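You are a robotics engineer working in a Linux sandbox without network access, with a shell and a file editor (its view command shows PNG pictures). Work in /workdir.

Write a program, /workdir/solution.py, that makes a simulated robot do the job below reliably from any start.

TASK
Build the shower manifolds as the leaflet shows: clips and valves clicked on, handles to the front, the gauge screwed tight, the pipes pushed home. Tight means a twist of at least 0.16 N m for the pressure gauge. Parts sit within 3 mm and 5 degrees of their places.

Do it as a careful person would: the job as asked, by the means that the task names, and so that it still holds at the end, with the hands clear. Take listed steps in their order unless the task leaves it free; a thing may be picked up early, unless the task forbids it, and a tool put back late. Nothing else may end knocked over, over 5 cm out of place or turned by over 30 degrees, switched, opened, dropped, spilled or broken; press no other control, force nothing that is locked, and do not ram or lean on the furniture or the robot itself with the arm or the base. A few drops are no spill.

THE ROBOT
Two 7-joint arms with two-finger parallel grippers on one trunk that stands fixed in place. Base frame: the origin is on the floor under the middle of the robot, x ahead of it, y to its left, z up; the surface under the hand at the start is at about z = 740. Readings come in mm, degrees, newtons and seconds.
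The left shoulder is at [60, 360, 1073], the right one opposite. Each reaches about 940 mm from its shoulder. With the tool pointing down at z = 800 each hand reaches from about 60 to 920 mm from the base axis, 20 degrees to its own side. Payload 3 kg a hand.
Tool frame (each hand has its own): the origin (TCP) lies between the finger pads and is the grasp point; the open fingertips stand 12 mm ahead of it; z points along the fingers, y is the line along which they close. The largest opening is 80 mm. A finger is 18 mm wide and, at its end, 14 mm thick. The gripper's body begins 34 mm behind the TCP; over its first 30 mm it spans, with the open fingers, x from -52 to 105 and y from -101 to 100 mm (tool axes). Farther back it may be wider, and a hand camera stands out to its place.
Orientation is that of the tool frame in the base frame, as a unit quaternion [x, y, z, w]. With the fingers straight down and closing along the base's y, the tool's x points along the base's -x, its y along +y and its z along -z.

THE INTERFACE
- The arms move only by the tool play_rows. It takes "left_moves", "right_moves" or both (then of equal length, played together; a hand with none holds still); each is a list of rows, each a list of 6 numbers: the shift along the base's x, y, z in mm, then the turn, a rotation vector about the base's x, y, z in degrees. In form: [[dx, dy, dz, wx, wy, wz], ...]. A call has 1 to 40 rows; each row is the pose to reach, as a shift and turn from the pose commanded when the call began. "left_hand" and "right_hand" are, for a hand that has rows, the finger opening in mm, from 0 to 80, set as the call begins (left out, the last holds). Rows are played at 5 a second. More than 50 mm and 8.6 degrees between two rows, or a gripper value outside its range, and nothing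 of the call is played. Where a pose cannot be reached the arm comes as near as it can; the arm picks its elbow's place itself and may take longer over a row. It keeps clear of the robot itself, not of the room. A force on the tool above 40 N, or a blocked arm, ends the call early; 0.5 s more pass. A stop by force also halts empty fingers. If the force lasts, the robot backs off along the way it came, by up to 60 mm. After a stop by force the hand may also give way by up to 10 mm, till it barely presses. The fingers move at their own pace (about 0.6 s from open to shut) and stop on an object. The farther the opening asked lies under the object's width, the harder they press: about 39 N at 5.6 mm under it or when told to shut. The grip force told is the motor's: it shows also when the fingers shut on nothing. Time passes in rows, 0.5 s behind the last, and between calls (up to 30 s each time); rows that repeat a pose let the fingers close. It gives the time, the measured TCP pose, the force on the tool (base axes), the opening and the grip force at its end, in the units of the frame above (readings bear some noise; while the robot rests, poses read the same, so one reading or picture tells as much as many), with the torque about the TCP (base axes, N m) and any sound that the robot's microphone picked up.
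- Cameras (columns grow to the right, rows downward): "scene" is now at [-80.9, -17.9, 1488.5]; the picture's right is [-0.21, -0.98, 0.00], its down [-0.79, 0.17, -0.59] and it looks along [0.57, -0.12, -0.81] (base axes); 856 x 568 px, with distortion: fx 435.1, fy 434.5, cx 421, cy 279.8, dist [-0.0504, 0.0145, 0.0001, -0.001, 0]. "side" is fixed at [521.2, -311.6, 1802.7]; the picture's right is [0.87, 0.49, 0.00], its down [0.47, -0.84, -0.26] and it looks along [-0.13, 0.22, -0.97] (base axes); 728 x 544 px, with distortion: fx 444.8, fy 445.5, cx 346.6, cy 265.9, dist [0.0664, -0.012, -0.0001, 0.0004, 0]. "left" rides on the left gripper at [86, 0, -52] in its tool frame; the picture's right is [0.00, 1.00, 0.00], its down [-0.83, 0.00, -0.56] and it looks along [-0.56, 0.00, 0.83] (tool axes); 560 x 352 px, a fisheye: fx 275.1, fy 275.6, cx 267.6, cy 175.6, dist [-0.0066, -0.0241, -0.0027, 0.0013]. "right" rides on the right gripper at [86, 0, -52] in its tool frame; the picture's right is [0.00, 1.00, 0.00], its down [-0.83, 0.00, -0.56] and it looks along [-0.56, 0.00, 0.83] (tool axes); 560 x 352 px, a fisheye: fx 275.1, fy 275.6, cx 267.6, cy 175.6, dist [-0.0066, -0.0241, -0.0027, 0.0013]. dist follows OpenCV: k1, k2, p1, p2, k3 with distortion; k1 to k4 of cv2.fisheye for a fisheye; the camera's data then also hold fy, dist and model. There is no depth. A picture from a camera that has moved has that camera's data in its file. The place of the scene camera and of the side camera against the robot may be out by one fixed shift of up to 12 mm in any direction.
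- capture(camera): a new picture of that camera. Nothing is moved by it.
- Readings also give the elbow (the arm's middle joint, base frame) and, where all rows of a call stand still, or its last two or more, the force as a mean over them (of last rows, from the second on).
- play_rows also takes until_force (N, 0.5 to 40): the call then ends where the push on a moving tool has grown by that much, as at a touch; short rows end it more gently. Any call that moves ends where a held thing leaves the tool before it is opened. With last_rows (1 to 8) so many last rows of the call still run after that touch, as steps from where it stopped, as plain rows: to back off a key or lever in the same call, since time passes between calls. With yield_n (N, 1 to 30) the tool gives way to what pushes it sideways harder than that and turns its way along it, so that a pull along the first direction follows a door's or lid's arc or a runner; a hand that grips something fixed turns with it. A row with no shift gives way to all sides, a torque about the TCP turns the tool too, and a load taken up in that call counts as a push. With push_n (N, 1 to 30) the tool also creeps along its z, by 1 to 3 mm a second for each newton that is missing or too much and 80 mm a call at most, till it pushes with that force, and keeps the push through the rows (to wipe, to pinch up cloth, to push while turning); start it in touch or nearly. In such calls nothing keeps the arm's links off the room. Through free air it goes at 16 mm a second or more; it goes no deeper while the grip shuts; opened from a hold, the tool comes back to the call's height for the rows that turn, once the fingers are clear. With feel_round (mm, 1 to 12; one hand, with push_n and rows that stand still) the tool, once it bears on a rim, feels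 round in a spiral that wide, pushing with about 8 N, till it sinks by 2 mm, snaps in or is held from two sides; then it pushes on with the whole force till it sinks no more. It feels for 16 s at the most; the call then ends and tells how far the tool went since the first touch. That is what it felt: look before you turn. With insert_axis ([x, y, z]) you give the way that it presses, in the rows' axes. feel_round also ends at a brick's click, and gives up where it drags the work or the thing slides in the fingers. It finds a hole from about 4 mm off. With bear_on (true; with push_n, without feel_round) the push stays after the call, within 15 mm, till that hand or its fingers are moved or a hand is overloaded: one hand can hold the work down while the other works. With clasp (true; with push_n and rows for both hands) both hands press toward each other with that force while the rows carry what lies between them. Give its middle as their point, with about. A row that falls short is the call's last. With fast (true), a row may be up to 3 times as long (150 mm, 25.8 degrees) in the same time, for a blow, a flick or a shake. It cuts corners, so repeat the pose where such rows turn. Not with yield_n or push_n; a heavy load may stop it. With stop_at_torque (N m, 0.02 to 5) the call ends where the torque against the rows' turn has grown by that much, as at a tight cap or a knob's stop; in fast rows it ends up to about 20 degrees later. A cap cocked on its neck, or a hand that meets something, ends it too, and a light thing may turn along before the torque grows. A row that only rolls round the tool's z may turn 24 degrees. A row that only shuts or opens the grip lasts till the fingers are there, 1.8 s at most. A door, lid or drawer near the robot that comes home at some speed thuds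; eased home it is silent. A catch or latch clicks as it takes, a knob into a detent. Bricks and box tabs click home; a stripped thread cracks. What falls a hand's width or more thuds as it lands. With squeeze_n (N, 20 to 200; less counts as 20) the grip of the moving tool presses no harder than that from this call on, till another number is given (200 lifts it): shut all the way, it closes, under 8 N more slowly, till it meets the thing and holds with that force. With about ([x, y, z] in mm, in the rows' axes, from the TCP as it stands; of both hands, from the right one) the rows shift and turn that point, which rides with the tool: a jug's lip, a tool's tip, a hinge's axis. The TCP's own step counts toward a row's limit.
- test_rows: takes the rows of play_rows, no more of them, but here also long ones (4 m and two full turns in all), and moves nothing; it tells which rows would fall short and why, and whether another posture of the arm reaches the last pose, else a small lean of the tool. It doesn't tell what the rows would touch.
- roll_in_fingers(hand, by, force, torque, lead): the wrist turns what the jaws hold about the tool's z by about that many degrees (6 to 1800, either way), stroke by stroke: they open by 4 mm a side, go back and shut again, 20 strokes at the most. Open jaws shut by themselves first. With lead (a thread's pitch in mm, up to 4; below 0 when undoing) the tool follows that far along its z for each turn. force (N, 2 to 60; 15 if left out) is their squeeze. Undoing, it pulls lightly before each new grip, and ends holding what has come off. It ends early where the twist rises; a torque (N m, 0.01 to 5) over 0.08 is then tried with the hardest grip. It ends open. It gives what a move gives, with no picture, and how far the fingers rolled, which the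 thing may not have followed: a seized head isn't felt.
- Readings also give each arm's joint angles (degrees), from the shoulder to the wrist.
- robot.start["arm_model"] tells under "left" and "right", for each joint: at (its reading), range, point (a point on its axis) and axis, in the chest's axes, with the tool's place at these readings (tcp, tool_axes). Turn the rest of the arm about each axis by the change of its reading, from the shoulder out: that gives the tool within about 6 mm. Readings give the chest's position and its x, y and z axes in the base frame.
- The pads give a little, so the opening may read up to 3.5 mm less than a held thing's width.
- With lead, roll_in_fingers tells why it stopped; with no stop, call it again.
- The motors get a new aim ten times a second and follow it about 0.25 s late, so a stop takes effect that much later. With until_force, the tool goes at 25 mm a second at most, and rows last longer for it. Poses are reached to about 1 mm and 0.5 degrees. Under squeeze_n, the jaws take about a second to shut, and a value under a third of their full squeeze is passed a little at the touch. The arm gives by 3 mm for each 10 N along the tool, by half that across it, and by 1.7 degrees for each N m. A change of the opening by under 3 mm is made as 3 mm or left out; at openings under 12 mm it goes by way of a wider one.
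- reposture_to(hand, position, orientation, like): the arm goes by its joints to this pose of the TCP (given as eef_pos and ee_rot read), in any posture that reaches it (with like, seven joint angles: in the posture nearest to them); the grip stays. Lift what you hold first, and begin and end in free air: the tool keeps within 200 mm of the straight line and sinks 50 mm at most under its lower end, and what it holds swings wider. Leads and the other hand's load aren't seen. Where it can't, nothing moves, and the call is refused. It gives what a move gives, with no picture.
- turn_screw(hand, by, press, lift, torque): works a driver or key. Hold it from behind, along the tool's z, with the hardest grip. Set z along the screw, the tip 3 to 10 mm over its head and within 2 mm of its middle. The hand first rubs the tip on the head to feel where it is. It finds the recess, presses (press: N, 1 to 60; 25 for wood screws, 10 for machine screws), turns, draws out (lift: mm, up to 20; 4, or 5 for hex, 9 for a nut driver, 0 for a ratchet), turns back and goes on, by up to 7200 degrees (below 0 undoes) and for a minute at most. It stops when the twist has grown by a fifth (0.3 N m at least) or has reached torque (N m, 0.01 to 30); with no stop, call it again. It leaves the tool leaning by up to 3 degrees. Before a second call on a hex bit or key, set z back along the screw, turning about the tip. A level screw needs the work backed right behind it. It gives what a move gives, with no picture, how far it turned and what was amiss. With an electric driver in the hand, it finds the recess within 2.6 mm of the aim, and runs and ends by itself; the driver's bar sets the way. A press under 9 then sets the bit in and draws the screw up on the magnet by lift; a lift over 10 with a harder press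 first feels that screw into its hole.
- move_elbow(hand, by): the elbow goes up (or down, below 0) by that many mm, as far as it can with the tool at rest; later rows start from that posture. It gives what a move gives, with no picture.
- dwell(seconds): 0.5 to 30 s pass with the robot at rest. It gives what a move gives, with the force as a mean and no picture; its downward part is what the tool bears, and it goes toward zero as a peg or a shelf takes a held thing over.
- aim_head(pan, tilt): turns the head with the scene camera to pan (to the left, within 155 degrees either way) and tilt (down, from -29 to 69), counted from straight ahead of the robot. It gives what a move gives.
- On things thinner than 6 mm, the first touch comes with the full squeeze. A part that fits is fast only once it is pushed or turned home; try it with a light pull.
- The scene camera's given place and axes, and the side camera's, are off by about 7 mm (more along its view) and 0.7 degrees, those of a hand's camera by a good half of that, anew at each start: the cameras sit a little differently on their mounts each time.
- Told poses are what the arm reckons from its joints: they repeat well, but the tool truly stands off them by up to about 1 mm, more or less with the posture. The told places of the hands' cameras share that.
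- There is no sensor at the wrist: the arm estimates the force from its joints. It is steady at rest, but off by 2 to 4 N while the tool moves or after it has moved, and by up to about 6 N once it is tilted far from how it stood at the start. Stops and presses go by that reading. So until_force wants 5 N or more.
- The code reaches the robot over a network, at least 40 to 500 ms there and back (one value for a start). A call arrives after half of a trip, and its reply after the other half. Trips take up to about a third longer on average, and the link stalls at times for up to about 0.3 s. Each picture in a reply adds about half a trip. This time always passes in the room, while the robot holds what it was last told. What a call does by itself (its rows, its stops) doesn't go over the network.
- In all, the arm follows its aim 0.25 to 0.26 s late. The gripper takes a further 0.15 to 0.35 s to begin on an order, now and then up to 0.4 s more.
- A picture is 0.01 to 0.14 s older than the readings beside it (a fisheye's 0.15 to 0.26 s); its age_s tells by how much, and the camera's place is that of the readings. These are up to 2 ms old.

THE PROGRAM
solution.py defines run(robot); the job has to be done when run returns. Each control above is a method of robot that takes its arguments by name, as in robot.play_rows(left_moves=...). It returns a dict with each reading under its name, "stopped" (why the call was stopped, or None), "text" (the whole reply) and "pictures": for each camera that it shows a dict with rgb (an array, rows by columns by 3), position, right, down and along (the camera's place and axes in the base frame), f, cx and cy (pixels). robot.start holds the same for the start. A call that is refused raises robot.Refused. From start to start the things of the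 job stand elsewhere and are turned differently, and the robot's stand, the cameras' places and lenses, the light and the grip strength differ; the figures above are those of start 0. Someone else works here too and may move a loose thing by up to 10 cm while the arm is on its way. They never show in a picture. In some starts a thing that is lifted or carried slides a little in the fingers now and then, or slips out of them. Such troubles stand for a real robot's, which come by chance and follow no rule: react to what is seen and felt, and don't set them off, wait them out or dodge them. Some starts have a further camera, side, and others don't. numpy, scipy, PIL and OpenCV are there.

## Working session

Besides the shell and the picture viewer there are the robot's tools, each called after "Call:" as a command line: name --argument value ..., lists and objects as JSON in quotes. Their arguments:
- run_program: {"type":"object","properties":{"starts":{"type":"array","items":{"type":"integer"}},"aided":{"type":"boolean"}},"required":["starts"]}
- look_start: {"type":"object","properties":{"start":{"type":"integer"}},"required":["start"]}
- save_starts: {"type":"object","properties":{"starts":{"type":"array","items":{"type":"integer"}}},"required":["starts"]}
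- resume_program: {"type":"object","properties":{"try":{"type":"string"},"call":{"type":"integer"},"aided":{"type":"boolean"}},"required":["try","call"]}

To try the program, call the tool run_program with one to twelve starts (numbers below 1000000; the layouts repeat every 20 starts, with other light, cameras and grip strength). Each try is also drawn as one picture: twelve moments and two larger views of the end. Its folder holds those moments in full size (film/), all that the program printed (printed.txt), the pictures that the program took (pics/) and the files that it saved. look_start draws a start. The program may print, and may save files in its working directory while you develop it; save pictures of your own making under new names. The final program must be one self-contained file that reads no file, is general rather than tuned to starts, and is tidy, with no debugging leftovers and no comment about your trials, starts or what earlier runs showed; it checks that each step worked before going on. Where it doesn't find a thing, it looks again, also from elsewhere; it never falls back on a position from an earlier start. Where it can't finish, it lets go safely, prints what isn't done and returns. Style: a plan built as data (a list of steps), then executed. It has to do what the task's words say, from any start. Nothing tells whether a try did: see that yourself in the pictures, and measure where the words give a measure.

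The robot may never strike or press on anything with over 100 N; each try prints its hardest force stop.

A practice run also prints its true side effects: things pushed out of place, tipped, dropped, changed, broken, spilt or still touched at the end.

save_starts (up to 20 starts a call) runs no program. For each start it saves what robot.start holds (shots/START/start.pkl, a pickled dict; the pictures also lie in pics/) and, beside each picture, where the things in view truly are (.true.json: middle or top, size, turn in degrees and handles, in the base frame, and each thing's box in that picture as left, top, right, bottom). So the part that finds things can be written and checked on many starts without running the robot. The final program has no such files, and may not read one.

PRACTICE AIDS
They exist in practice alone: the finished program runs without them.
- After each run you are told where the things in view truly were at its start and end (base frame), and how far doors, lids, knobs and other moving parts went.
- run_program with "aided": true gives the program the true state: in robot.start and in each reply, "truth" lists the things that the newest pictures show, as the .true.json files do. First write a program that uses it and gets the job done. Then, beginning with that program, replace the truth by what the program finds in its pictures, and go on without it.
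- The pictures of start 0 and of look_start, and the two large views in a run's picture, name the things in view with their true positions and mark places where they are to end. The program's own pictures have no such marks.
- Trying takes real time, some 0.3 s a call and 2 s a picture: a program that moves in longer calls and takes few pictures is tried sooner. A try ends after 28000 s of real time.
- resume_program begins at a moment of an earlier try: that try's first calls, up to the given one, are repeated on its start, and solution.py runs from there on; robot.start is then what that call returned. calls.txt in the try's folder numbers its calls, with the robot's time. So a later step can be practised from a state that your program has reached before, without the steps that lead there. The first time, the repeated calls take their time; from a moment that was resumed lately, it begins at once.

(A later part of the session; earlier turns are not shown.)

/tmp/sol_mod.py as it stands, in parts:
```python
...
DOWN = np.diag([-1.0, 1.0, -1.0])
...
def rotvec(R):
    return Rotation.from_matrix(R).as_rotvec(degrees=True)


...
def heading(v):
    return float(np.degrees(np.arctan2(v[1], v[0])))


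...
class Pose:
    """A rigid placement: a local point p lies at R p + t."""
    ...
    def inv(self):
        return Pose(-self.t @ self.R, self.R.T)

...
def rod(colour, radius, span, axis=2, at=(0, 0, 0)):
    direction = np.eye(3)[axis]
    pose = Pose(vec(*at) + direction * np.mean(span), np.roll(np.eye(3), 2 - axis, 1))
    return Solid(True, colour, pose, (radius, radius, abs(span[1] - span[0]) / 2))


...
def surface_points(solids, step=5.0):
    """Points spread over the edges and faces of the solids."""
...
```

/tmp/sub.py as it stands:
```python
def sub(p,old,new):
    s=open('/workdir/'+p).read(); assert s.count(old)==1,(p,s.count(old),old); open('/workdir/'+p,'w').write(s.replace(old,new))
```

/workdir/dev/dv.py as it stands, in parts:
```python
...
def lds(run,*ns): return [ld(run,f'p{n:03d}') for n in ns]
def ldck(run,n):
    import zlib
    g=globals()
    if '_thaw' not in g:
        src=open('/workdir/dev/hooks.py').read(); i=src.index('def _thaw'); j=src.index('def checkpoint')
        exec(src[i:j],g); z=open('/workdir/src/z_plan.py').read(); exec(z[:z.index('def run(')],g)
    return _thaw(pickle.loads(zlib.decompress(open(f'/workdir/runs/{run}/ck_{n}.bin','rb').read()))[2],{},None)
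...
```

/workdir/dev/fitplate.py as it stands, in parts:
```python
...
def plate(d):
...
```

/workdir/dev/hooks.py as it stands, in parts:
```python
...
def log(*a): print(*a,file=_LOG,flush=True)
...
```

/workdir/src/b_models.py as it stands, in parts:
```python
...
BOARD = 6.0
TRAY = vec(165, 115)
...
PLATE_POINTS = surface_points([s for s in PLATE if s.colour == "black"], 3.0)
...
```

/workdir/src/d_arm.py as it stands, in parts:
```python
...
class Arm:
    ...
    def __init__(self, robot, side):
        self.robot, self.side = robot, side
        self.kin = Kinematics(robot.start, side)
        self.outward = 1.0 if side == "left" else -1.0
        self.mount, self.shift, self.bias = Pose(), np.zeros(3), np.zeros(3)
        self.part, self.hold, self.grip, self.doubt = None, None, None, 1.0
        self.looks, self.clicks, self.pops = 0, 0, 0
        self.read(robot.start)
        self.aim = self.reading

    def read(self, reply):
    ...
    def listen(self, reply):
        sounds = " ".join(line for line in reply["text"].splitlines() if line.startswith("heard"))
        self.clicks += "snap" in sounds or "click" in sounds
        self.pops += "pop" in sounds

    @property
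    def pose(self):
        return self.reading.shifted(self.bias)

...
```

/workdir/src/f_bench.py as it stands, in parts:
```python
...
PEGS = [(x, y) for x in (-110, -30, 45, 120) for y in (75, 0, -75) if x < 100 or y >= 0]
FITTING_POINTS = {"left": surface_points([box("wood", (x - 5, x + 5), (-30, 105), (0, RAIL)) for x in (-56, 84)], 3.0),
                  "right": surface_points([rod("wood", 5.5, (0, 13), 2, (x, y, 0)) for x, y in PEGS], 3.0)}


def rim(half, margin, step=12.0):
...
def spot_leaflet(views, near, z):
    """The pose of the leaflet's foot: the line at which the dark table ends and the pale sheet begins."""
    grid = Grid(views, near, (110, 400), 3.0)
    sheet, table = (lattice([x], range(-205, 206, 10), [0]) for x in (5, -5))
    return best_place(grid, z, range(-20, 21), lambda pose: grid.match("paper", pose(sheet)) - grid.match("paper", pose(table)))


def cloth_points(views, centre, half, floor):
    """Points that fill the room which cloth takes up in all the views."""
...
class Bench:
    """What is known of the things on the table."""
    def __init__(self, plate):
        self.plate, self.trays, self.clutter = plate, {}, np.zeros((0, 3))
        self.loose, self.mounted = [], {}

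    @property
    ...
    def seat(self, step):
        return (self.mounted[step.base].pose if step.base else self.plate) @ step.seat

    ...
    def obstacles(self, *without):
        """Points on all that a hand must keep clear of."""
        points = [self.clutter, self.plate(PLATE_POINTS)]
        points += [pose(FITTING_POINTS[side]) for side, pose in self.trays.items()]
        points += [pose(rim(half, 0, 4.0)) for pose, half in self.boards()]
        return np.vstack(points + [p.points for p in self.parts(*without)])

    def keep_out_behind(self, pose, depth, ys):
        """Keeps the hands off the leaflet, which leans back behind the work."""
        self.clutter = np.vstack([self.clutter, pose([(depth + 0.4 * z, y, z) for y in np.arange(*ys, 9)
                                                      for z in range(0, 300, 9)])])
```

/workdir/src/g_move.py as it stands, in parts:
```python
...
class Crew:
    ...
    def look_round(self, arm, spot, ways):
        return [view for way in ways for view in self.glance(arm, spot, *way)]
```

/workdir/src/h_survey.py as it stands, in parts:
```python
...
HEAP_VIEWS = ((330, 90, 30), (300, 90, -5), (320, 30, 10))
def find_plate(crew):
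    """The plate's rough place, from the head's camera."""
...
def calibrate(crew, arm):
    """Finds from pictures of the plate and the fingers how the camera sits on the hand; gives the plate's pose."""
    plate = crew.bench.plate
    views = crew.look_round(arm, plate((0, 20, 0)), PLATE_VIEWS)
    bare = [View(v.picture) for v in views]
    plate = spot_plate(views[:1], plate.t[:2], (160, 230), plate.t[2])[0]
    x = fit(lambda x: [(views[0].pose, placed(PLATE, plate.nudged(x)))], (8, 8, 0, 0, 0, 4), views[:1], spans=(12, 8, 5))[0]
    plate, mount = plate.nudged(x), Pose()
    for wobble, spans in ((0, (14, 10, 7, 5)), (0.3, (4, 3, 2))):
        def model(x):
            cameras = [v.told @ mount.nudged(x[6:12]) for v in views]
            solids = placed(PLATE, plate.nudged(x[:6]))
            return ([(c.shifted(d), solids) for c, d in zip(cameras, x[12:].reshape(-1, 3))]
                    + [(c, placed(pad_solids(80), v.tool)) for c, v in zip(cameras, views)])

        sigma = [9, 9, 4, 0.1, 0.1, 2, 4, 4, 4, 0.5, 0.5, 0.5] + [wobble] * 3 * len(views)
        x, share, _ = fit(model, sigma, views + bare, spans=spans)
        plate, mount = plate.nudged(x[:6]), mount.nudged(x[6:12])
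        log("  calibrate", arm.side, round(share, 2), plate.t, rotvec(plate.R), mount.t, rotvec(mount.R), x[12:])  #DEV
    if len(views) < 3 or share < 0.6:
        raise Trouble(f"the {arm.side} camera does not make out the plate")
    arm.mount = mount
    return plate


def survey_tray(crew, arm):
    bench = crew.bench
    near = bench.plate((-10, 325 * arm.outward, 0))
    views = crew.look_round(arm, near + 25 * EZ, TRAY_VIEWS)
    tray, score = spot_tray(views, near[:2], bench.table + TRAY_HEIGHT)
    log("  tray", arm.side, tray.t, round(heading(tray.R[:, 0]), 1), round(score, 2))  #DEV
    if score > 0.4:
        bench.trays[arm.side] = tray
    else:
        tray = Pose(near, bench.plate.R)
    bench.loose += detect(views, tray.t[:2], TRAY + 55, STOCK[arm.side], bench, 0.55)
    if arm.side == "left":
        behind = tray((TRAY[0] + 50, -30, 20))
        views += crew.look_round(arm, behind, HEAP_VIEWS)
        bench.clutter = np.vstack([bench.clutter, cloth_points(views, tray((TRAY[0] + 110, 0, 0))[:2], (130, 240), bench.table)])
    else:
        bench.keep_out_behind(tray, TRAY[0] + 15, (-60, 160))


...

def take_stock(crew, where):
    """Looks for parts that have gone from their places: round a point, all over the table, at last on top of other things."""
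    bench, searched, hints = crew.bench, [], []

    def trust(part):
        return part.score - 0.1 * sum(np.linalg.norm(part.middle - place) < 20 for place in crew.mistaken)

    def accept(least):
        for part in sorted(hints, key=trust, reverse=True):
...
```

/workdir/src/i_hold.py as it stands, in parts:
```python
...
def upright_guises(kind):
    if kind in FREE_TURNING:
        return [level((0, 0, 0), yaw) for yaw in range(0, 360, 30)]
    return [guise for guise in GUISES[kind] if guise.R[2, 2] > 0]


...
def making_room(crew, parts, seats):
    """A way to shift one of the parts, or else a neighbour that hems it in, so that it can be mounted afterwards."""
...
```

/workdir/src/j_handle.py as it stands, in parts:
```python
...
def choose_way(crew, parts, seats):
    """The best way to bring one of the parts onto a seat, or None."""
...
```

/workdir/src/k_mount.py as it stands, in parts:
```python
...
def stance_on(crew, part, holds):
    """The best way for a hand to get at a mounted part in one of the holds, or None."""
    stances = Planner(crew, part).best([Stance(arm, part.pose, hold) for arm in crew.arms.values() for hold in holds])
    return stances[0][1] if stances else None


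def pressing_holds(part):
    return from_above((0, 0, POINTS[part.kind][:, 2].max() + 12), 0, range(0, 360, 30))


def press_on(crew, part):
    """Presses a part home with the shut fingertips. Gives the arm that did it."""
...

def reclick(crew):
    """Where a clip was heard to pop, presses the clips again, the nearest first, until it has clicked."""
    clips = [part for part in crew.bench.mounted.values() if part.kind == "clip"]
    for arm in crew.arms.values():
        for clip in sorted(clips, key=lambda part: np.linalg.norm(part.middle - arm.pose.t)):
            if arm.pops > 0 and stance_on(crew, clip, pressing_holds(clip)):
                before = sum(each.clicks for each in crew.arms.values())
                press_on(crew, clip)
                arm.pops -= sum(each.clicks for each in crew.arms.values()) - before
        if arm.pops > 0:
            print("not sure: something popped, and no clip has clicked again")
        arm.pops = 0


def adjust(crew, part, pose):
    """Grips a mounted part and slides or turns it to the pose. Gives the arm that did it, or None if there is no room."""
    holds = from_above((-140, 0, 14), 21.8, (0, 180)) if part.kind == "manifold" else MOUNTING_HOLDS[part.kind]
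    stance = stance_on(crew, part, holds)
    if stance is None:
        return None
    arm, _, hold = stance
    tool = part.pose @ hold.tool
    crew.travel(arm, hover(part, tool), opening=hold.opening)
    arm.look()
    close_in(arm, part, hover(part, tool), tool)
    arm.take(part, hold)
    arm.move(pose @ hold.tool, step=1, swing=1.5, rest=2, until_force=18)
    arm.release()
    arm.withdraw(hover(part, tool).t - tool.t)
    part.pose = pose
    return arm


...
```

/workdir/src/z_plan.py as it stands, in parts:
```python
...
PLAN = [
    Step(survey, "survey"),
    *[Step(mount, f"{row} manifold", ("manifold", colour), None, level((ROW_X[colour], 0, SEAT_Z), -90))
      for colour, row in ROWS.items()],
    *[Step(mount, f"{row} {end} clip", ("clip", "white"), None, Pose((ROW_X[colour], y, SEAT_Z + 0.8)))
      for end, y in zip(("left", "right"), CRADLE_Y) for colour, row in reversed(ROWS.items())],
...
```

```bash
cd /workdir && python3 - <<'P'
exec(open('/tmp/sub.py').read())
sub('src/f_bench.py','''                  "right": surface_points([rod("wood", 5.5, (0, 13), 2, (x, y, 0)) for x, y in PEGS], 3.0)}
''','''                  "right": surface_points([rod("wood", 5.5, (0, 13), 2, (x, y, 0)) for x, y in PEGS], 3.0)}
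LEAFLET_POINTS = [(0.44 * z - 6, y, z) for y in range(-225, 226, 9) for z in range(0, 300, 9)]
''')
sub('src/f_bench.py','''        self.loose, self.mounted = [], {}
''','''        self.leaflet = plate @ Pose((170, -170, -BOARD))
        self.loose, self.mounted = [], {}
''')
sub('src/f_bench.py','''        points = [self.clutter, self.plate(PLATE_POINTS)]
''','''        points = [self.clutter, self.leaflet(LEAFLET_POINTS), self.plate(PLATE_POINTS)]
''')
s=open('src/f_bench.py').read(); i=s.index('    def keep_out_behind'); s=s[:i].rstrip('\n')+'\n\n\n'; open('src/f_bench.py','w').write(s)
sub('src/f_bench.py','for x in (5, -5))','for x in (6, -6))')
sub('src/h_survey.py','''the camera sits on the hand; gives the plate's pose."""''','''the camera sits on the hand. Gives the plate's pose and the views."""''')
sub('src/h_survey.py','''    arm.mount = mount
    return plate
''','''    arm.mount = mount
    for view in views:
        view.pose = view.told @ mount
    return plate, views
''')
sub('src/h_survey.py','''def survey_tray(crew, arm):
    bench = crew.bench
''','''def survey_tray(crew, arm):
    """Finds the tray on the arm's side and the parts on it. Gives the tray's pose and the views."""
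    bench = crew.bench
''')
s=open('src/h_survey.py').read(); i=s.index('    if arm.side == "left":\n        behind'); j=s.index('def take_stock')
s=s[:i]+'''    return tray, views


def survey(crew, _step):
    """Learns where the plate, the trays, the parts and the things behind them are."""
    left, right = crew.arms["left"], crew.arms["right"]
    bench = crew.bench = Bench(find_plate(crew))
    bench.plate, views = calibrate(crew, right)
    leaflet, score = spot_leaflet(views + survey_tray(crew, right)[1], bench.plate((220, -150, 0))[:2], bench.table)
    log("  leaflet", leaflet.t, round(heading(leaflet.R[:, 0])), round(score, 2))  #DEV
    if score > 0.6:
        bench.leaflet = leaflet
    shift = bench.plate.t - calibrate(crew, left)[0].t
    left.shift, left.bias = left.shift + shift, left.bias + shift
    tray, views = survey_tray(crew, left)
    views += crew.look_round(left, tray((TRAY[0] + 50, -30, 20)), HEAP_VIEWS)
    bench.clutter = cloth_points(views, tray((TRAY[0] + 110, 0, 0))[:2], (130, 240), bench.table)
    for part in bench.loose: log("  found", part, part.middle, part.pose.R[2], round(part.score, 2))  #DEV


'''+s[j:]
open('src/h_survey.py','w').write(s)
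P
grep -n "keep_out\|clutter" src/*.py dev/*.py | cut -c1-150; cat src/i_hold.py
```

```text
src/f_bench.py:73:        self.plate, self.trays, self.clutter = plate, {}, np.zeros((0, 3))
src/f_bench.py:107:        points = [self.clutter, self.leaflet(LEAFLET_POINTS), self.plate(PLATE_POINTS)]
src/h_survey.py:81:    bench.clutter = cloth_points(views, tray((TRAY[0] + 110, 0, 0))[:2], (130, 240), bench.table)
dev/dv.py:36:    d=pickle.load(open(f'/workdir/runs/{run}/bench.pkl','rb')); b=Bench(Pose(*d['plate'])); b.trays={k:Pose(*p) for k,p in d['trays'].ite
dev/e5.py:4:    b=crew.bench; _pk.dump(dict(plate=(b.plate.t,b.plate.R),trays={k:(p.t,p.R) for k,p in b.trays.items()},clutter=b.clutter,arms={k:(a.mo
dev/final_v1.py:1099:        self.plate, self.trays, self.clutter = plate, {}, np.zeros((0, 3))
dev/final_v1.py:1132:        points = [self.clutter, self.plate(PLATE_POINTS)]
dev/final_v1.py:1137:    def keep_out_behind(self, pose, depth, ys):
dev/final_v1.py:1139:        self.clutter = np.vstack([self.clutter, pose([(depth + 0.4 * z, y, z) for y in np.arange(*ys, 9)
dev/final_v1.py:1335:        bench.clutter = np.vstack([bench.clutter, cloth_points(views, tray((TRAY[0] + 110, 0, 0))[:2], (130, 240), bench.table)])
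dev/final_v1.py:1337:        bench.keep_out_behind(tray, TRAY[0] + 15, (-60, 160))
dev/final_v1.py:1344:    bench.keep_out_behind(bench.plate, 175, (-260, 140))
dev/stub.py:34:        heap=[rod('cloth',r,(-12,z),2,(265,-70,0)).at(left) for r,z in((62,45),(40,70))]; s.fixed+=heap; b.clutter=surface_points(heap,
# ---------------------------------------------------------------- choosing grips

ENOUGH, LEAST = 6.0, 1.5
ROUND = range(0, 360, 15)
LEANS = (0, 12, -12, 24)


def crowding(gap):
    """What it costs to work with no more than this gap."""
    return 6 * (ENOUGH - min(gap, ENOUGH)) if gap >= LEAST else np.inf


class Hold:
    """A way to hold a part: the tool's pose in the part's frame and the width between the pads."""

    def __init__(self, tool, width, cost=0.0):
        self.tool, self.width, self.cost = tool, width, cost
        self.opening, self.narrowest = min(width + 13, 80) if width else 0, max(width - 8, width / 2)


def usable(kind, holds):
    """Those of the holds in which the open hand keeps clear of the part itself."""
    for hold in holds:
        hold.cost += crowding(clearance(hold.tool.inv()(POINTS[kind]), hand_solids(hold.opening), ENOUGH) + 1.5)
    return [hold for hold in holds if hold.cost < np.inf]


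def from_above(at, width, yaws, leans=LEANS, cost=0.0):
    return [Hold(Pose(at, facing(yaw, lean)), width, cost + abs(lean)) for yaw in yaws for lean in leans]


MOUNTING_HOLDS = {kind: usable(kind, holds) for kind, holds in {
    "manifold": from_above((-14, 0, 19), 24, (0, 180), (0, 10, -10)) + from_above((12, 0, 19), 24, (0, 180), (10, -10), 5),
    "clip": from_above((0, 0, 28), 51, (90, -90)),
    "gauge": from_above((0, 0, 37), 50, ROUND, (0,)),
    "valve": from_above((0, 0, 58), 25.4, ROUND),
    "pipe": from_above((0, 0, 78), 15.5, ROUND)}.items()}

# Where else the pads can take a part: a point, the line along which they close (None: any across its axis), width, cost.
PINCHES = {
    "manifold": [((-27.5, y, z), line, 30.5, 0) for y, z, line in ((0, 18, EY), (0, 6, EY), (-6, 12, EZ), (6, 12, EZ))],
    "clip": [((0, 0, 3), EX, 51, 0), ((0, 0, 18), EX, 51, 0), ((0, 0, 26), EY, 15.4, 5), ((0, 0, 27.4), EZ, 4.8, 10)]
    + [((x, 0, z), line, width, 15) for x in (-23.4, 23.4) for z, line, width in ((12, EX, 3.9), (3, EY, 15.4))],
    "gauge": [((0, 0, 11), None, 21, 0), ((0, 0, 36), None, 50, 0)],
    "valve": [((0, 0, 2), None, 25.4, 0), ((0, 0, 61), None, 25.4, 0), ((0, 0, 32), EZ, 64, 5),
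              ((-7.9, 0, 32), EX, 38.6, 20)],
    "pipe": [((0, 0, z), None, 15.5, 0) for z in (12, 30, 45, 60, 78)],
}

# The other poses, in a part's own frame, in which it looks the same; FREE_TURNING parts do at any turn as well.
GUISES = {"manifold": [Pose()], "clip": [Pose(), level((0, 0, 0), 180)], "gauge": [Pose()],
          "valve": [Pose()], "pipe": [Pose(), Pose((0, 0, 90), turn(180 * EX))]}
FREE_TURNING = ("gauge", "pipe")


def upright_guises(kind):
    if kind in FREE_TURNING:
        return [level((0, 0, 0), yaw) for yaw in range(0, 360, 30)]
    return [guise for guise in GUISES[kind] if guise.R[2, 2] > 0]


def lacking(tool, width, bench):
    """How much higher the tool has to be for its fingertips to clear the floor."""
    tips = tool([(x, side * (width / 2 + y), 12) for x in (-9, 9) for side in (-1, 1) for y in (0, 18)])
    return max((bench.floor(tips) + 1 - tips[:, 2]).max(), 0)


def resting_holds(kind, pose, bench):
    """The holds from above that a part offers as it rests, with the fingertips off the floor."""
    holds, axis = [], pose.R[:, 2]
    for point, line, width, cost in PINCHES[kind]:
        if line is not None:
            lines = [pose.R @ line]
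        elif abs(axis[2]) > 0.9:
            lines = [pose.R @ turn(yaw * EZ) @ EX for yaw in range(0, 180, 20)]
        else:
            lines = [turn(roll * axis) @ unit(np.cross(axis, EZ)) for roll in (0, 10, -10)]
        for y in [side * y for y in lines for side in (-1, 1) if abs(y[2]) < 0.5]:
            z, roll = unit(y[2] * y - EZ), abs(90 - angle(y, EZ))
            for lean in LEANS + (-24, 36):
                tool = Pose(pose(point), np.column_stack([np.cross(y, z), y, z]) @ turn(lean * EY))
                lack = lacking(tool, width, bench)
                if lack < 7.5:
                    holds.append(Hold(pose.inv() @ tool.shifted(lack * EZ), width, cost + abs(lean) + 2 * roll + lack))
    return usable(kind, holds)


def nearest_rest(kind, up):
    """The resting pose in which this direction of the part comes nearest to pointing up."""
    turns = upright_guises(kind) if kind in FREE_TURNING else [Pose()]
    guises = GUISES[kind] + [END_FOR_END] * (kind == "valve")
    return max((resting @ guise @ spin for resting, _, _ in RESTS[kind] for guise in guises for spin in turns),
               key=lambda pose: pose.R[2] @ up)


def passing(tool, opening, solids):
    """The least gap to the solids while the hand comes straight in to the pose, or leaves it."""
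    points = surface_points(outfit(tool, opening), 6.0)
    return min(clearance(points - back * tool.R[:, 2], solids, ENOUGH) for back in (0, 12, 24, 36, 48))


def cheapest(options, surcharge):
    """Of (estimate, option) pairs the one that costs least with its surcharge: (cost, option)."""
    best = (np.inf, None)
    for estimate, option in sorted(options, key=lambda pair: pair[0]):
        if estimate >= best[0]:
            break
        cost = estimate + surcharge(option)
        if cost < best[0]:
            best = (cost, option)
    return best


# A hand in a hold on a part that is at a pose.
Stance = namedtuple("Stance", "arm pose hold")
# How a part gets from one stance to another; if two hands share the work, they meet with the part at that pose.
Way = namedtuple("Way", "cost part start end meeting")


class Planner:
    """Finds ways to move one part among the others."""

    def __init__(self, crew, part, *without):
        self.crew, self.bench, self.part, self.known = crew, crew.bench, part, {}
        self.space = Space(self.bench, self.bench.obstacles(part, *without))

    def estimate(self, stance):
        """The cost of a stance as far as it is quickly told: a lean, a twisted wrist, the other arm's side."""
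        arm, tool = stance.arm, stance.pose @ stance.hold.tool
        across = (self.bench.plate.t[1] - tool.t[1]) * arm.outward
        if across > 300 or tool.R[2, 2] > -0.7:
            return np.inf
        yaw = abs(wrap(heading(-tool.R[:, 0]) + 25 * arm.outward))
        return stance.hold.cost + 0.05 * yaw + 0.3 * max(yaw - 100, 0) + 0.3 * max(across - 130, 0)

    def judge(self, stance):
        """The rest of its cost: want of room or reach, and having failed there before."""
        arm, tool = stance.arm, stance.pose @ stance.hold.tool
        cost = crowding(self.space.room(outfit(tool, stance.hold.opening), ENOUGH))
        for up in (0, 60, 110):
            pose = arm.kin.eased(tool.shifted(up * EZ))
            joints = arm.kin.solve(pose, 2.0) if cost < np.inf and (up or pose.gap(tool)[1] < 0.5) else None
            if joints is None:
                return np.inf
            cost += max(joints[3] - 163, 0) + max(30 - joints[3], 0) / 2 + pose.gap(tool)[1]
        gaps = [pose.gap(tool) for who, pose in self.crew.failed if who is arm]
        return cost + 25 * sum(distance < 70 and turned < 20 for distance, turned in gaps)

    def surcharge(self, stances):
        total = 0.0
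        for stance in stances:
            if total < np.inf and stance not in self.known:
                self.known[stance] = self.judge(stance)
            total += self.known.get(stance, 0.0)
        return total

    def best(self, stances, count=1):
        """The few cheapest of the stances that work, as (cost, stance)."""
        options, chosen = [(self.estimate(stance), stance) for stance in stances], []
        while len(chosen) < count:
            cost, stance = cheapest(options, lambda s: self.surcharge([s]))
            if stance is None:
                break
            chosen.append((cost, stance))
            options = [option for option in options if option[1] is not stance]
        return chosen

    def direct(self, pose, seats):
        """One hand takes the part as it is to be mounted."""
        starts = [Stance(arm, pose @ guise, hold) for guise in GUISES[self.part.kind]
                  for arm in self.crew.arms.values() for hold in MOUNTING_HOLDS[self.part.kind]]
        options = [(first + self.estimate(end), (start, end)) for start in starts
                   if (first := self.estimate(start)) < np.inf for end in [start._replace(pose=s) for s in seats]]
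        cost, stances = cheapest(options, self.surcharge)
        return Way(cost, self.part, *stances, None) if stances else None

    def handed_on(self, pose, seats):
        """One hand takes the part as it lies, and the other takes it over as it is to be mounted."""
        kind = self.part.kind
        for arm in sorted(self.crew.arms.values(), key=lambda a: (self.bench.plate.t[1] - pose.t[1]) * a.outward):
            starts = [Stance(arm, guise, hold) for guise in [pose @ g for g in GUISES[kind] if g.R[2, 2] < 0] + [pose]
                      for hold in resting_holds(kind, guise, self.bench)
                      if np.linalg.norm(hold.tool.t - MOUNTING_HOLDS[kind][-1].tool.t) > 23 and hold.tool.R[2, 0] < 0.5]
            starts = self.best(starts, 4)
            ends = [Stance(self.crew.other(arm), seat, hold) for seat in seats for hold in MOUNTING_HOLDS[kind]]
            ends = self.best(ends, 8) if starts else []
            pairs = [(first + second, start, end) for first, start in starts for second, end in ends]
            for cost, start, end in sorted(pairs, key=lambda pair: pair[0]):
                meeting = self.meeting(start, end)
                if meeting:
                    return Way(cost + 100, self.part, start, end, meeting)
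        return None

    def meeting(self, *stances):
        """A pose of the part in the air at which both hands can hold it, or None."""
        left, right = sorted(stances, key=lambda stance: stance.arm.side)
        hands = [outfit(stance.hold.tool, stance.hold.opening) for stance in (left, right)]
        for moving, holding in ((left.hold, right.hold), (right.hold, left.hold)):
            if passing(moving.tool, moving.opening, outfit(holding.tool, holding.width)) < 3:
                return None
        a, b = left.hold.tool.R[:, 2], right.hold.tool.R[:, 2]
        y = unit(b - a)
        up = -(a + b) if angle(a, b) < 160 else left.hold.tool.R[:, 0]
        x = unit(np.cross(y, up))
        frame = np.array([x, y, np.cross(x, y)])
        for roll, pitch in ((0, 0), (15, 0), (-15, 0), (0, -25), (0, -60), (0, 25), (0, -90), (0, 90), (0, 180)):
            R = turn(pitch * EY) @ turn(roll * EX) @ frame
            for height in (130, 160, 190, 230, 270):
                for spot in ((470, 0), (470, -90), (470, 90)):
                    pose = Pose(vec(*spot, self.bench.table + height) - R @ MIDDLE[self.part.kind], R)
                    if (all(self.space.room(placed(hand, pose), 22) >= 22 for hand in hands)
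                            and all(s.arm.kin.solve(backed(pose @ s.hold.tool, back), 12) is not None
                                    for s in stances for back in (0, 60))):
                        return pose
        return None

    def to_seat(self, pose, seats):
        return self.direct(pose, seats) or self.handed_on(pose, seats)

    def free_spots(self, avoid):
        """Level places on the trays and the plate with room about them, as (cost, point). A manifold goes on the rails."""
        bench, points = self.bench, self.space.points
        spots = [tray((x, y, 0)) for tray in bench.trays.values() for x in range(-120, 121, 15) for y in range(-75, 76, 15)]
        if self.part.kind == "manifold" and "left" in bench.trays:
            spots = [bench.trays["left"]((14, y, RAIL - 2)) for y in range(-15, 76, 15)]
        spots = np.array(spots + [bench.plate((x, -142, 0)) for x in (-60, 0, 60)])
        low, tall = (cKDTree(points[points[:, 2] > bench.table + z, :2]).query(spots[:, :2])[0] for z in (14, 45))
        costs = 0.05 * np.linalg.norm(spots - self.part.middle, axis=1) + 2 * np.maximum(45 - low, 0)
        costs += 0.3 * np.maximum(120 - tall, 0)
        chosen = []
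        for cost, spot in sorted(zip(costs, spots), key=lambda pair: pair[0]):
            if (len(chosen) < 12 and all(np.linalg.norm(spot - other) > 40 for _, other in chosen)
                    and (avoid is None or np.linalg.norm((spot - avoid)[:2]) > 140)):
                chosen.append((cost, spot))
        return chosen

    def put_aside(self, starts, seats=None, avoid=None, worst=30.0):
        """From one of the (cost, stance) pairs to a free spot: one from which it gets to a seat, or one far from a point."""
        options, spots, yaws = [], self.free_spots(avoid), range(0, 360, 180 if self.part.kind == "manifold" else 30)
        for first, start in starts:
            tool, width = start.hold.tool, start.hold.width
            resting = nearest_rest(self.part.kind, -tool.R[:, 2])
            if angle(resting.R @ tool.R[:, 2], -EZ) > 40:
                resting = rest(self.part.kind, rotvec(DOWN @ tool.R.T))
            for second, spot in spots:
                hold = Hold(tool.shifted(lacking(Pose(spot) @ resting @ tool, width, self.bench) * resting.R[2]), width)
                ends = [Stance(start.arm, level(spot, yaw) @ resting, hold) for yaw in yaws]
                options += [(first + second + self.estimate(end), (start, end)) for end in ends]
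        for cost, (start, end) in sorted(options, key=lambda pair: pair[0])[:300]:
            if (cost < np.inf and self.space.room(placed(self.part.shape, end.pose.shifted(6 * EZ)), ENOUGH) > 5
                    and self.surcharge([end]) < worst and (seats is None or self.to_seat(end.pose, seats))):
                return Way(cost, self.part, start, end, None)
        return None

    def aside(self, seats=None, avoid=None):
        """A way to move the part from where it rests to a free spot."""
        kind, pose = self.part.kind, self.part.squared
        holds = resting_holds(kind, pose, self.bench) + MOUNTING_HOLDS[kind]
        return self.put_aside(self.best([Stance(a, pose, h) for a in self.crew.arms.values() for h in holds], 3), seats, avoid)


def making_room(crew, parts, seats):
    """A way to shift one of the parts, or else a neighbour that hems it in, so that it can be mounted afterwards."""
    for part in parts:
        way = Planner(crew, part).aside(seats)
        if way:
            return way
    pairs = [(np.linalg.norm((other.middle - part.middle)[:2]), part, other)
             for part in parts for other in crew.bench.loose if other is not part]
    pairs = [pair[1:] for pair in sorted(pairs, key=lambda pair: pair[0]) if pair[0] < 140]
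    freeing = (pair for pair in pairs if Planner(crew, *pair).to_seat(pair[0].pose, seats))
    for candidates in (freeing, pairs):
        for part, other in candidates:
            way = Planner(crew, other).aside(avoid=part.middle)
            if way:
                return way
    for part in parts:
        way = Planner(crew, part).aside(avoid=part.middle)
        if way:
            return way
    crew.forget(parts[0])
    crew.mistaken.append(parts[0].middle)
    raise Lost(f"no hand can get at a {parts[0]}", parts[0].middle)
```

```bash
cd /workdir && cat src/j_handle.py; cat dev/mk.sh; cat dev/e17* 2>/dev/null | head -50
```

```text
# ---------------------------------------------------------------- taking and holding

def hover(part, tool):
    """The tool's pose, drawn up along the pads till the fingertips are well over the part."""
    up = EZ - tool.R[2, 1] * tool.R[:, 1]
    return tool.shifted(up / up[2] * max(part.points[:, 2].max() + 26 - tool.t[2], 30))


def close_in(arm, part, approach, tool):
    """Brings the open fingers round the part. Where they meet something, they keep closer to it on one side, then the other."""
    narrower = arm.opening - 4
    for aside in (0, 1.5, -1.5):
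        route = [pose.shifted(aside * tool.R[:, 1]) for pose in (approach, tool)]
        if aside:
            arm.move(route[0], opening=narrower, rest=2)
        if not arm.move(*route, step=8, until_force=9) or arm.pose.gap(route[1])[0] < 3:
            return
        arm.withdraw(approach.t - arm.pose.t)
    raise Lost(f"the fingers met something on their way to the {part}", part.middle)


def examine(crew, valve):
    """Looks at a lying valve from close by and square to its axis, to tell its ends apart."""
    arm, others = crew.nearest(valve.middle), crew.bench.solids(valve)
    yaw = wrap(-arm.outward * heading(valve.pose.R[:, 2]) + 60, 180) + 30
    views = crew.look_round(arm, valve.middle, [(175, yaw, tilt) for tilt in (5, 30)])
    valve.examined = True
    if views:
        share = settle(valve, views, others)
        log("  examine", round(share, 2), valve.middle, valve.pose.R[2])  #DEV
        if share < 0.5:
            crew.forget(valve)
            crew.mistaken.append(valve.middle)
            raise Lost(f"the {valve} is not where it was", valve.middle)
        valve.pose = tell_ends(valve, views, others)


def pick(crew, part, stance):
    """Looks closely at a loose part and lifts it. Leaves it and tells so if it is turned otherwise than was thought."""
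    (arm, guise, hold), thought, bench = stance, part.pose, crew.bench
    crew.travel(arm, hover(part, guise @ hold.tool), opening=hold.opening)
    views = [arm.look()]
    pose, share = locate(part, views, bench.solids(part), shift=3, lift=0.4, lean=0.4, spin=3, reach=8)
    log("  pick", part, round(share, 2), pose(MIDDLE[part.kind]) - part.middle, rotvec(pose.R @ part.pose.R.T), "hold", hold.tool.t, rotvec(hold.tool.R), round(hold.cost))  #DEV
    if share < (0.4 if part.confirmed else 0.52):
        crew.forget(part)
        crew.mistaken.append(part.middle)
        raise Lost(f"the {part} is not where it was", part.middle)
    part.pose, tool = pose, pose @ thought.inv() @ guise @ hold.tool
    if pose.gap(thought)[1] > 12:
        return False
    for other in bench.loose:
        near = other is not part and np.linalg.norm(other.middle - part.middle) < 130
        if near and not other.confirmed and is_gone(other, views, bench.solids(other)):
            crew.forget(other)
            raise Lost(f"a {other} is not where it was", other.middle)
    if Space(bench, bench.obstacles(part)).room(outfit(tool, hold.opening), ENOUGH) < 0:
        raise Trouble(f"the {part} lies too close to something for that grip")
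    close_in(arm, part, hover(part, tool), tool)
    arm.take(part, hold)
    crew.forget(part)
    if arm.move(tool.shifted(32 * EZ), step=12) not in (None, "short"):
        arm.release()
        arm.withdraw(50 * EZ)
        raise Lost(f"the {part} did not come up", part.middle)
    return True


def likely_slides(view, part, tool, grip, others):
    """The shifts and tilts between the pads of the tool, as six numbers each, at which the part's borders show best."""
    steps = np.arange(-15, 15.1, 1.5)
    shifts, found = vec(*[(x, 0, z) for x in steps for z in steps]), []
    for tilt in np.arange(-36, 36.1, 2):
        borders = outline(view, placed(part.shape, tool @ Pose(R=turn(tilt * EY)) @ grip), others + view.blockers, view.pose, 7)
        if len(borders.u) > 12:
            pixels, across = view.project(borders.points[:, None] + shifts @ tool.R.T), 2.5 * borders.normal[:, None]
            shown = contrast(borders.inner, view.sample(pixels - across), view.sample(pixels + across))
            score = (shown * view.inside(pixels)).mean(0)
            found.append((score.max(), vec(*shifts[score.argmax()], 0, tilt, 0)))
    return [slide for _, slide in sorted(found, key=lambda pair: -pair[0])[:5]]


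def find_grip(arm, view, others):
    """How the picture shows the part to sit in the fingers, and the share of it that shows. End on, it tells nothing new."""
    part, doubt = arm.part, arm.doubt
    if part.kind in ("valve", "pipe") and angle(arm.grip.R[:, 2] * np.sign(arm.grip.R[0, 2]), CAMERA.t) < 35:
        return arm.grip, 1.0
    down = -view.tool.R[2] * vec(1, 0, 1) if view.tool.R[2, 2] < -0.7 else EZ

    def moved(x):
        return Pose().nudged(x[:6]).shifted(x[7] * down) @ arm.grip @ level((0, 0, 0), x[6])

    def fitted(play, tilt, sag, spans, start=np.zeros(8)):
        sigma = (play, 0.2 * doubt, play, 0.15, tilt, 0.4, {"valve": 4.0, "clip": 1.2}.get(part.kind, 0), sag)
        x, share, count = fit(lambda x: [(view.pose, placed(part.shape, view.tool @ moved(x)))], sigma, [view], others,
                              spans, bloom=float(part.kind != "clip"), start=start)
        return share * min(1.0, count / 30), x

    def best(fits):
        return max(fits, key=lambda pair: pair[0])

    share, x = best(fitted(0.6 * doubt, 0.5 * doubt, 0, spans) for spans in ((3, 3, 2), (8, 5, 3, 2)))
    log("  grip", round(share, 2), x)  #DEV
    starts = [x] + [vec(*slide, 0, 0) for slide in (likely_slides(view, part, view.tool, arm.grip, []) if share < 0.8 else [])]
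    for play, tilt in ((0.6 * doubt, 0.5 * doubt), (0.6 * doubt, 10), (6, 10)):
        better, slid = best(fitted(play, tilt, 10, (6, 4, 3, 2), start) for start in starts)
        log("  loose", round(better, 2), slid)  #DEV
        distance, turned = moved(slid).gap(moved(x))
        if better > max(share + 0.07, 0.55) and (distance > 1.5 or turned > 2):
            share, x = better, slid
    return moved(x) if share > 0.4 else arm.grip, share


def has_slid(grip, before):
    distance, turned = grip.gap(before)
    return distance > 5 or turned > 6


def watch_grip(holder, view):
    """Finds from the other hand's picture how the part sits in the holder's fingers. Gives the share of it that shows."""
    part, hand = holder.part, placed(hand_solids(holder.opening, 1.5), holder.goal)

    def fitted(grip):
        part.pose = holder.goal @ grip
        return refine(part, [view], hand, shift=2, lift=2, lean=2, spin=2, reach=12)

    pose, share = fitted(holder.grip)
    log("  meet", round(share, 2), part.pose.inv()(pose.t), rotvec(part.pose.R.T @ pose.R))  #DEV
    for slide in likely_slides(view, part, holder.goal, holder.grip, hand) if share < 0.7 else []:
        slid, better = fitted(Pose().nudged(slide) @ holder.grip)
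        if better > max(share + 0.05, 0.6):
            pose, share = slid, better
            log("  slid", round(share, 2), (holder.goal.inv() @ pose).t - holder.grip.t, rotvec((holder.goal.inv() @ pose).R @ holder.grip.R.T))  #DEV
    if share > 0.4:
        holder.grip = holder.goal.inv() @ pose
    return share


def hand_over(crew, giver, stance, meeting):
    """The other hand takes the part over in the air."""
    (taker, _, hold), part = stance, giver.part
    crew.travel(giver, meeting @ giver.grip.inv())
    before, giver.grip = giver.grip, find_grip(giver, giver.look(), [])[0]
    if has_slid(giver.grip, before):
        giver.move(meeting @ giver.grip.inv(), step=15)
    crew.travel(taker, backed(giver.goal @ giver.grip @ hold.tool, 45), opening=hold.opening)
    if watch_grip(giver, taker.look()) < 0.4:
        raise Trouble(f"the {taker.side} hand does not see the {part} in the other")
    part.pose = giver.goal @ giver.grip
    tool = part.pose @ hold.tool
    if passing(tool, hold.opening, outfit(giver.goal, giver.opening)) < 0:
        raise Trouble(f"the {part} has slid too far to be handed over")
    close_in(taker, part, backed(tool, 35), tool)
    taker.take(part, hold, doubt=2.5)
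    giver.release()
    giver.withdraw(-60 * giver.goal.R[:, 2])


def set_down(crew, stance):
    """Puts the held part down gently."""
    (arm, pose, hold), bench = stance, crew.bench
    part, tool = arm.part, pose @ hold.tool
    crew.travel(arm, tool.shifted(32 * EZ))
    arm.grip = find_grip(arm, arm.look(), bench.solids())[0]
    righted = pose @ arm.grip.inv()
    righted = righted.shifted(lacking(righted, hold.width, bench) * EZ)
    if righted.gap(tool)[1] < 25 and Space(bench, bench.obstacles()).room(outfit(righted, hold.opening), ENOUGH) > 0:
        tool = righted
    arm.move(tool.shifted(22 * EZ), tool.shifted(-5 * EZ), step=4, until_force=6)
    arm.release()
    part.pose, part.confirmed = pose, False
    bench.loose.append(part)
    arm.withdraw(45 * EZ)


def put_away(crew, arm):
    """Frees the hand of what it holds."""
    arm.part.pose = arm.pose @ arm.grip
    planner = Planner(crew, arm.part)
    for worst in (30.0, 1000.0):
        for hold in (Hold(arm.grip.inv(), arm.hold.width), arm.hold):
            way = planner.put_aside([(0.0, Stance(arm, arm.part.pose, hold))], worst=worst)
            if way:
                return set_down(crew, way.end)
    raise Trouble(f"there is no place to put the {arm.part} down")


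def choose_way(crew, parts, seats):
    """The best way to bring one of the parts onto a seat, or None."""
    planners = [Planner(crew, part) for part in parts if part.pose.gap(part.squared)[1] < 12]
    ways = [way for p in planners if (way := p.direct(p.part.pose, seats))]
    for part in [] if ways else parts:
        if part.kind == "valve" and part.lying and not part.examined:
            examine(crew, part)
    ways = ways or [way for p in planners if (way := p.handed_on(p.part.pose, seats))]
    return min(ways, key=lambda way: way.cost, default=None)


def lying_on_seat(bench, step):
    """The loose parts that take up the room of the step's part."""
    kind, colour = step.sort
    room = [s for up in (0, 25) for s in placed(SOLIDS[kind](colour), bench.seat(step).shifted(up * EZ))]
    return [part for part in bench.loose if clearance(part.points, room) < 1]


def fetch(crew, step):
    """Gets a part for the step into a hand, held as it is mounted. Gives the stance in which that is done."""
    seats = [crew.bench.seat(step) @ guise for guise in upright_guises(step.sort[0])]
    for _ in range(8):
        parts = [part for part in crew.bench.loose if part.sort == step.sort]
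        if not parts:
            raise Lost(f"no part for the {step.name} is in sight", seats[0].t)
        blocking = lying_on_seat(crew.bench, step)
        parts = [part for part in parts if part in blocking][:1] or parts
        clearing = (Planner(crew, part).aside(avoid=seats[0].t) for part in blocking if part not in parts)
        way = next(filter(None, clearing), None)
        onward = None if way else choose_way(crew, parts, seats)
        way = way or onward or making_room(crew, parts, seats)
        log("  way", "mount" if onward else "ASIDE", way.part, round(way.cost), way.start.arm.side, way.end.arm.side, way.part.middle, way.end.pose.t, way.meeting and way.meeting.t)  #DEV
        if pick(crew, way.part, way.start):
            if way.meeting:
                hand_over(crew, way.start.arm, way.end, way.meeting)
            if onward:
                return way.end
            set_down(crew, way.end)
    raise Trouble(f"no part for the {step.name} can be got at")


#!/bin/bash
# mk.sh [experiment|-] [run checkpoint]: dev build;  STOP='step name' ends before that step
cd /workdir
{ cat src/[a-y]_*.py; cat dev/hooks.py; cat src/z_*.py; if [ -n "$1" ] && [ "$1" != "-" ]; then cat dev/$1.py; fi
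if [ -n "$STOP" ]; then echo "_STOP='$STOP'"; fi
if [ -n "$2" ]; then echo "_RESUME='$(base64 -w0 runs/$2/ck_$3.bin)'"; grep "checkpoint $3 " runs/$2/log.txt >&2; fi; } > solution.py
python3 -m py_compile solution.py && wc -l solution.py
_take, _move, _run = Arm.take, Arm.move, run
_P = {"manifold": 0.5, "valve": 0.5, "gauge": 0.5, "clip": 0.3, "pipe": 0.3}
_S = {"used": set()}
def _take2(self, part, hold, doubt=1.0):
    _take(self, part, hold, doubt)
    rng = _S["rng"]; self.fuse = None
    if doubt == 1.0 and not part.step and _S["step"] not in _S["used"]:
        _S["used"].add(_S["step"])
        if rng.random() < _P[part.kind]: self.fuse = rng.uniform(15, 300)
def _move2(self, *targets, **kw):
    fuse = getattr(self, "fuse", None)
    if self.part and fuse is not None and targets and "until_force" not in kw:
        poses = self.path([self.goal, *targets], 10, 4); last = self.goal
        for i, p in enumerate(poses):
            fuse -= np.linalg.norm(p.t - last.t); last = p
            if fuse < 0:
                self.fuse = None
                _move(self, *poses[2:i:3], p, rest=0)
                log("  DROP", self.part, self.pose.t)
                self.robot.play_rows(**{f"{self.side}_moves": [[0] * 6], f"{self.side}_hand": float(min(self.opening + 7, 80))})
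                _move(self, opening=0, rest=0)
                return _move(self, *poses[i::3], targets[-1], **kw)
        self.fuse = fuse
    return _move(self, *targets, **kw)
Arm.take, Arm.move = _take2, _move2
_ds = dev_step
def dev_step(crew, step):
    _S["step"] = step.name; _ds(crew, step)
def run(robot):
    _S["rng"] = np.random.default_rng(int(np.asarray(robot.start["pictures"]["scene"]["rgb"]).sum()))
    _run(robot)
```

```bash
cd /workdir && python3 - <<'P'
exec(open('/tmp/sub.py').read())
sub('src/d_arm.py','self.looks, self.clicks, self.pops = 0, 0, 0','self.looks, self.clicks, self.pops = 0, 0, []')
sub('src/d_arm.py','''        self.pops += "pop" in sounds
''','''        if "pop" in sounds:
            self.pops.append(self.pose.t)
''')
s=open('src/k_mount.py').read(); i=s.index('def reclick'); j=s.index('def adjust')
s=s[:i]+'''def reclick(crew):
    """Where something was heard to pop, presses the clips again, the nearest most often, until one has clicked."""
    def clicks():
        return sum(each.clicks for each in crew.arms.values())

    clips = [part for part in crew.bench.mounted.values() if part.kind == "clip"]
    for arm in crew.arms.values():
        for where in list(arm.pops):
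            clips.sort(key=lambda part: np.linalg.norm(part.middle - where))
            before = clicks()
            for clip in clips[:1] + clips + clips[:1]:
                if clicks() == before and stance_on(crew, clip, pressing_holds(clip)):
                    press_on(crew, clip)
            if clicks() == before:
                print("not sure: something popped, and no clip has clicked again")
            del arm.pops[0]


'''+s[j:]
open('src/k_mount.py','w').write(s)
P
cat dev/e15.py; cat dev/hooks.py; grep -n "checkpoint\|TROUBLE\|found red pipe\|^##" runs/043_start517/log.txt | tail -40
```

```text
_run=run
def run(robot):
    global dev_start
    crew=dev_start(robot); b=crew.bench
    for p in b.parts(): p.shape=SOLIDS[p.kind](p.colour)
    dev_start=lambda r:crew
    _run(robot)
import pickle as _pk, time as _tm
np.set_printoptions(precision=1,suppress=True,linewidth=200)
_LOG=open('log.txt','w'); _N=[0]
def log(*a): print(*a,file=_LOG,flush=True)
def note_move(a,opt):
    r=a.reply
    extra=[l for l in r['text'].split('\n') if l and not l.startswith(('left_','right_','clock','chest','head','left joints','right joints','stopped in'))]
    log(f"  [{r['clock']:.1f}] {a.side[0].upper()} at {a.pose.t} ypr {rotvec(a.pose.R@DOWN.T)} err {a.reading.t-a.aim.t} F {a.force} T {[round(float(t),2) for t in a.torque]} op {a.opening} g {r[a.side+'_gripper_force']} q {a.joints.round().astype(int)} {opt or ''} {(r['stopped'] or '').replace('; the commanded pose now lies on the row','#').split('#')[0].replace('the force on the tool changed by as much as was asked','FORCE')} {extra or ''}")
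def note_view(a,v):
    _N[0]+=1; v.name=f'p{_N[0]:03d}'
    p=dict(v.picture); p['tcp']=a.reading.t; p['R']=a.reading.R; p['open']=a.opening; p['truth']=a.truth; p['mount']=(a.mount.t,a.mount.R); p['side']=a.side
    p['rgb']=None; p['png']=cv2.imencode('.png',v.picture['rgb'])[1]
    _pk.dump(p,open(v.name+'.pkl','wb')); log(f"  [{a.reply['clock']:.1f}] {a.side[0].upper()} picture {v.name} off {v.tool.t-a.goal.t} bias {a.bias}")
class _Count:
    def __init__(s,r,n=0): s.r=r; s.n=n; s.start=r.start; s.Refused=r.Refused
    def __getattr__(s,k):
        f=getattr(s.r,k)
        def g(*a,**kw):
            s.n+=1; return f(*a,**kw)
        return g
def _freeze(o,memo):
    if isinstance(o,_Count): return ('R',)
    if type(o).__name__=='Step': return ('S',o.name)
    if type(o).__name__ in globals() and hasattr(o,'__dict__') and globals()[type(o).__name__] is type(o):
        if id(o) in memo: return ('M',id(o))
        memo[id(o)]=o
        return ('O',id(o),type(o).__name__,{k:_freeze(v,memo) for k,v in o.__dict__.items() if k not in('reply','views','truth')})
    if isinstance(o,list): return ('L',[_freeze(v,memo) for v in o])
    if isinstance(o,tuple): return ('T',[_freeze(v,memo) for v in o])
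    if isinstance(o,dict): return ('D',[(_freeze(k,memo),_freeze(v,memo)) for k,v in o.items()])
    return ('V',o)
def _thaw(f,memo,robot):
    t=f[0]
    if t=='R': return robot
    if t=='S': return next(s for s in PLAN if s.name==f[1])
    if t=='M': return memo[f[1]]
    if t=='O':
        o=memo[f[1]]=object.__new__(globals()[f[2]])
        for k,v in f[3].items(): o.__dict__[k]=_thaw(v,memo,robot)
        return o
    if t=='L': return [_thaw(v,memo,robot) for v in f[1]]
    if t=='T': return tuple(_thaw(v,memo,robot) for v in f[1])
    if t=='D': return {_thaw(k,memo,robot):_thaw(v,memo,robot) for k,v in f[1]}
    return f[1]
def checkpoint(crew,name):
    import zlib
    n=crew.robot.n; log(f'== checkpoint {name} call {n} picture {_N[0]} real {_tm.time()-_T0:.0f} cpu {_tm.process_time():.0f}')
    open(f'ck_{name}.bin','wb').write(zlib.compress(_pk.dumps((n,_N[0],_freeze(crew,{})))))
_RESUME=None; _T0=_tm.time(); _CK=[0]; _STOP=None
def resumed(robot):
    if not _RESUME: return None
    import zlib,base64
    n,_N[0],f=_pk.loads(zlib.decompress(base64.b64decode(_RESUME))); robot.n=n
    crew=_thaw(f,{},robot); crew.__dict__.setdefault('mistaken',[])
    for a in crew.arms.values():
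        a.reply={'clock':0}
        if f'{a.side}_eef_pos' in robot.start: a.read(robot.start)
    return crew
def dev_start(robot):
    robot=_Count(robot); return resumed(robot) or Crew(robot)
class _Halt(BaseException): pass
def dev_step(crew,step):
    if _STOP and step.name==_STOP: crew.done|={s.name for s in PLAN}; step.action=lambda *a:None
    _CK[0]+=1; checkpoint(crew,f"{_CK[0]}"); log('##',step.name)
479:== checkpoint 16 call 344 picture 82 real 987 cpu 42
480:## blue valve 3
492:!! TROUBLE blue valve 3 the blue valve slipped out of the fingers
501:== checkpoint 17 call 367 picture 86 real 1032 cpu 46
502:## blue valve 3
563:== checkpoint 18 call 413 picture 95 real 1189 cpu 51
564:## check before the pipes
595:== checkpoint 19 call 422 picture 98 real 1210 cpu 54
596:## red pipe 1
626:== checkpoint 20 call 442 picture 103 real 1274 cpu 55
627:## red pipe 2
638:!! TROUBLE red pipe 2 the red pipe slipped out of the fingers
645:  found red pipe [ 680.8 -191.   747.3] [-0.  1.  0.] 0.98
646:== checkpoint 21 call 461 picture 107 real 1311 cpu 57
647:## red pipe 2
648:!! TROUBLE red pipe 2 no hand can get at a red pipe
655:  found red pipe [ 680.8 -191.2  747.3] [-0.  1. -0.] 0.96
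656:== checkpoint 22 call 470 picture 110 real 1333 cpu 58
657:## red pipe 2
658:!! TROUBLE red pipe 2 no hand can get at a red pipe
665:  found red pipe [ 680.6 -191.3  747.3] [-0.  1. -0.] 0.95
666:== checkpoint 23 call 479 picture 113 real 1354 cpu 60
667:## red pipe 2
668:!! TROUBLE red pipe 2 no hand can get at a red pipe
849:  found red pipe [ 680.7 -191.4  748.3] [ 0.  1. -0.] 0.98
850:== checkpoint 24 call 591 picture 147 real 1549 cpu 82
851:## red pipe 2
852:!! TROUBLE red pipe 2 no hand can get at a red pipe
1034:  found red pipe [ 681.1 -191.7  746.6] [-0.  1.  0.] 0.98
1035:== checkpoint 25 call 705 picture 181 real 1725 cpu 103
1036:## red pipe 2
1037:!! TROUBLE red pipe 2 no hand can get at a red pipe
1221:  found red pipe [ 681.  -191.5  747.7] [0. 1. 0.] 0.98
1222:== checkpoint 26 call 819 picture 215 real 1917 cpu 124
1223:## red pipe 2
1224:!! TROUBLE red pipe 2 no hand can get at a red pipe
1407:  found red pipe [ 667.3 -216.1  769.8] [0.  0.9 0.5] 0.64
1408:== checkpoint 27 call 933 picture 249 real 2146 cpu 145
1409:## red pipe 2
1415:!! TROUBLE red pipe 2 the red pipe is not where it was
```

```bash
cd /workdir && cat > /tmp/t.py <<'P'
exec(open('dev/dv.py').read())
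import sys
for run,ck in (('043_start517',21),('040_start513',None)):
    if ck is None:
        import subprocess
        L=open(f'runs/{run}/log.txt').read().split('\n')
        i=next(i for i,l in enumerate(L) if 'no hand can get' in l)
        ck=int([l for l in L[:i] if l.startswith('== check')][-1].split()[2])
    crew=ldck(run,ck); b=crew.bench; crew.__dict__.setdefault('mistaken',[])
    vs=lds(run,*range(1,9))
    for v in vs: v.pose=v.told@crew.arms['right'].mount
    b.leaflet,s=spot_leaflet(vs,b.plate((220,-150,0))[:2],b.table)
    b.clutter=b.clutter[-1:]*0
    step=next(s for s in PLAN if s.name not in crew.done)
    parts=[p for p in b.loose if p.sort==step.sort]
    print(run,ck,step.name,b.plate.inv()(b.leaflet.t),heading(b.leaflet.R[:,0]),s)
    for p in parts:
        print(p,b.leaflet.inv()(p.pose([(0,0,0),(0,0,90)])))
    seats=[b.seat(step)@g for g in upright_guises(step.sort[0])]
    w=choose_way(crew,parts,seats)
    print('way',w and (w.cost,w.start.hold.tool.t,rotvec((w.start.pose@w.start.hold.tool).R@DOWN.T)))
    if not w:
        try: w=making_room(crew,parts,seats); print('room',w.part,w.cost)
        except Exception as e: print(e)
P
python3 /tmp/t.py
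```

```text
043_start517 21 red pipe 2 [ 224.01 -160.     -5.3 ] 4.0 0.9934910535812378
red pipe [[-63.86 119.27   7.61]
 [-11.15  46.32   7.63]]
way None
no hand can get at a red pipe
040_start513 23 red pipe 2 [ 214.95 -180.99   -5.71] 10.0 0.9996023774147034
red pipe [[-20.23 310.31   7.46]
 [ 57.23 356.12   7.4 ]]
way (np.float64(121.26749284525592), array([-0.  ,  5.57, 45.  ]), array([-0. ,  0. , 40.6]))
```

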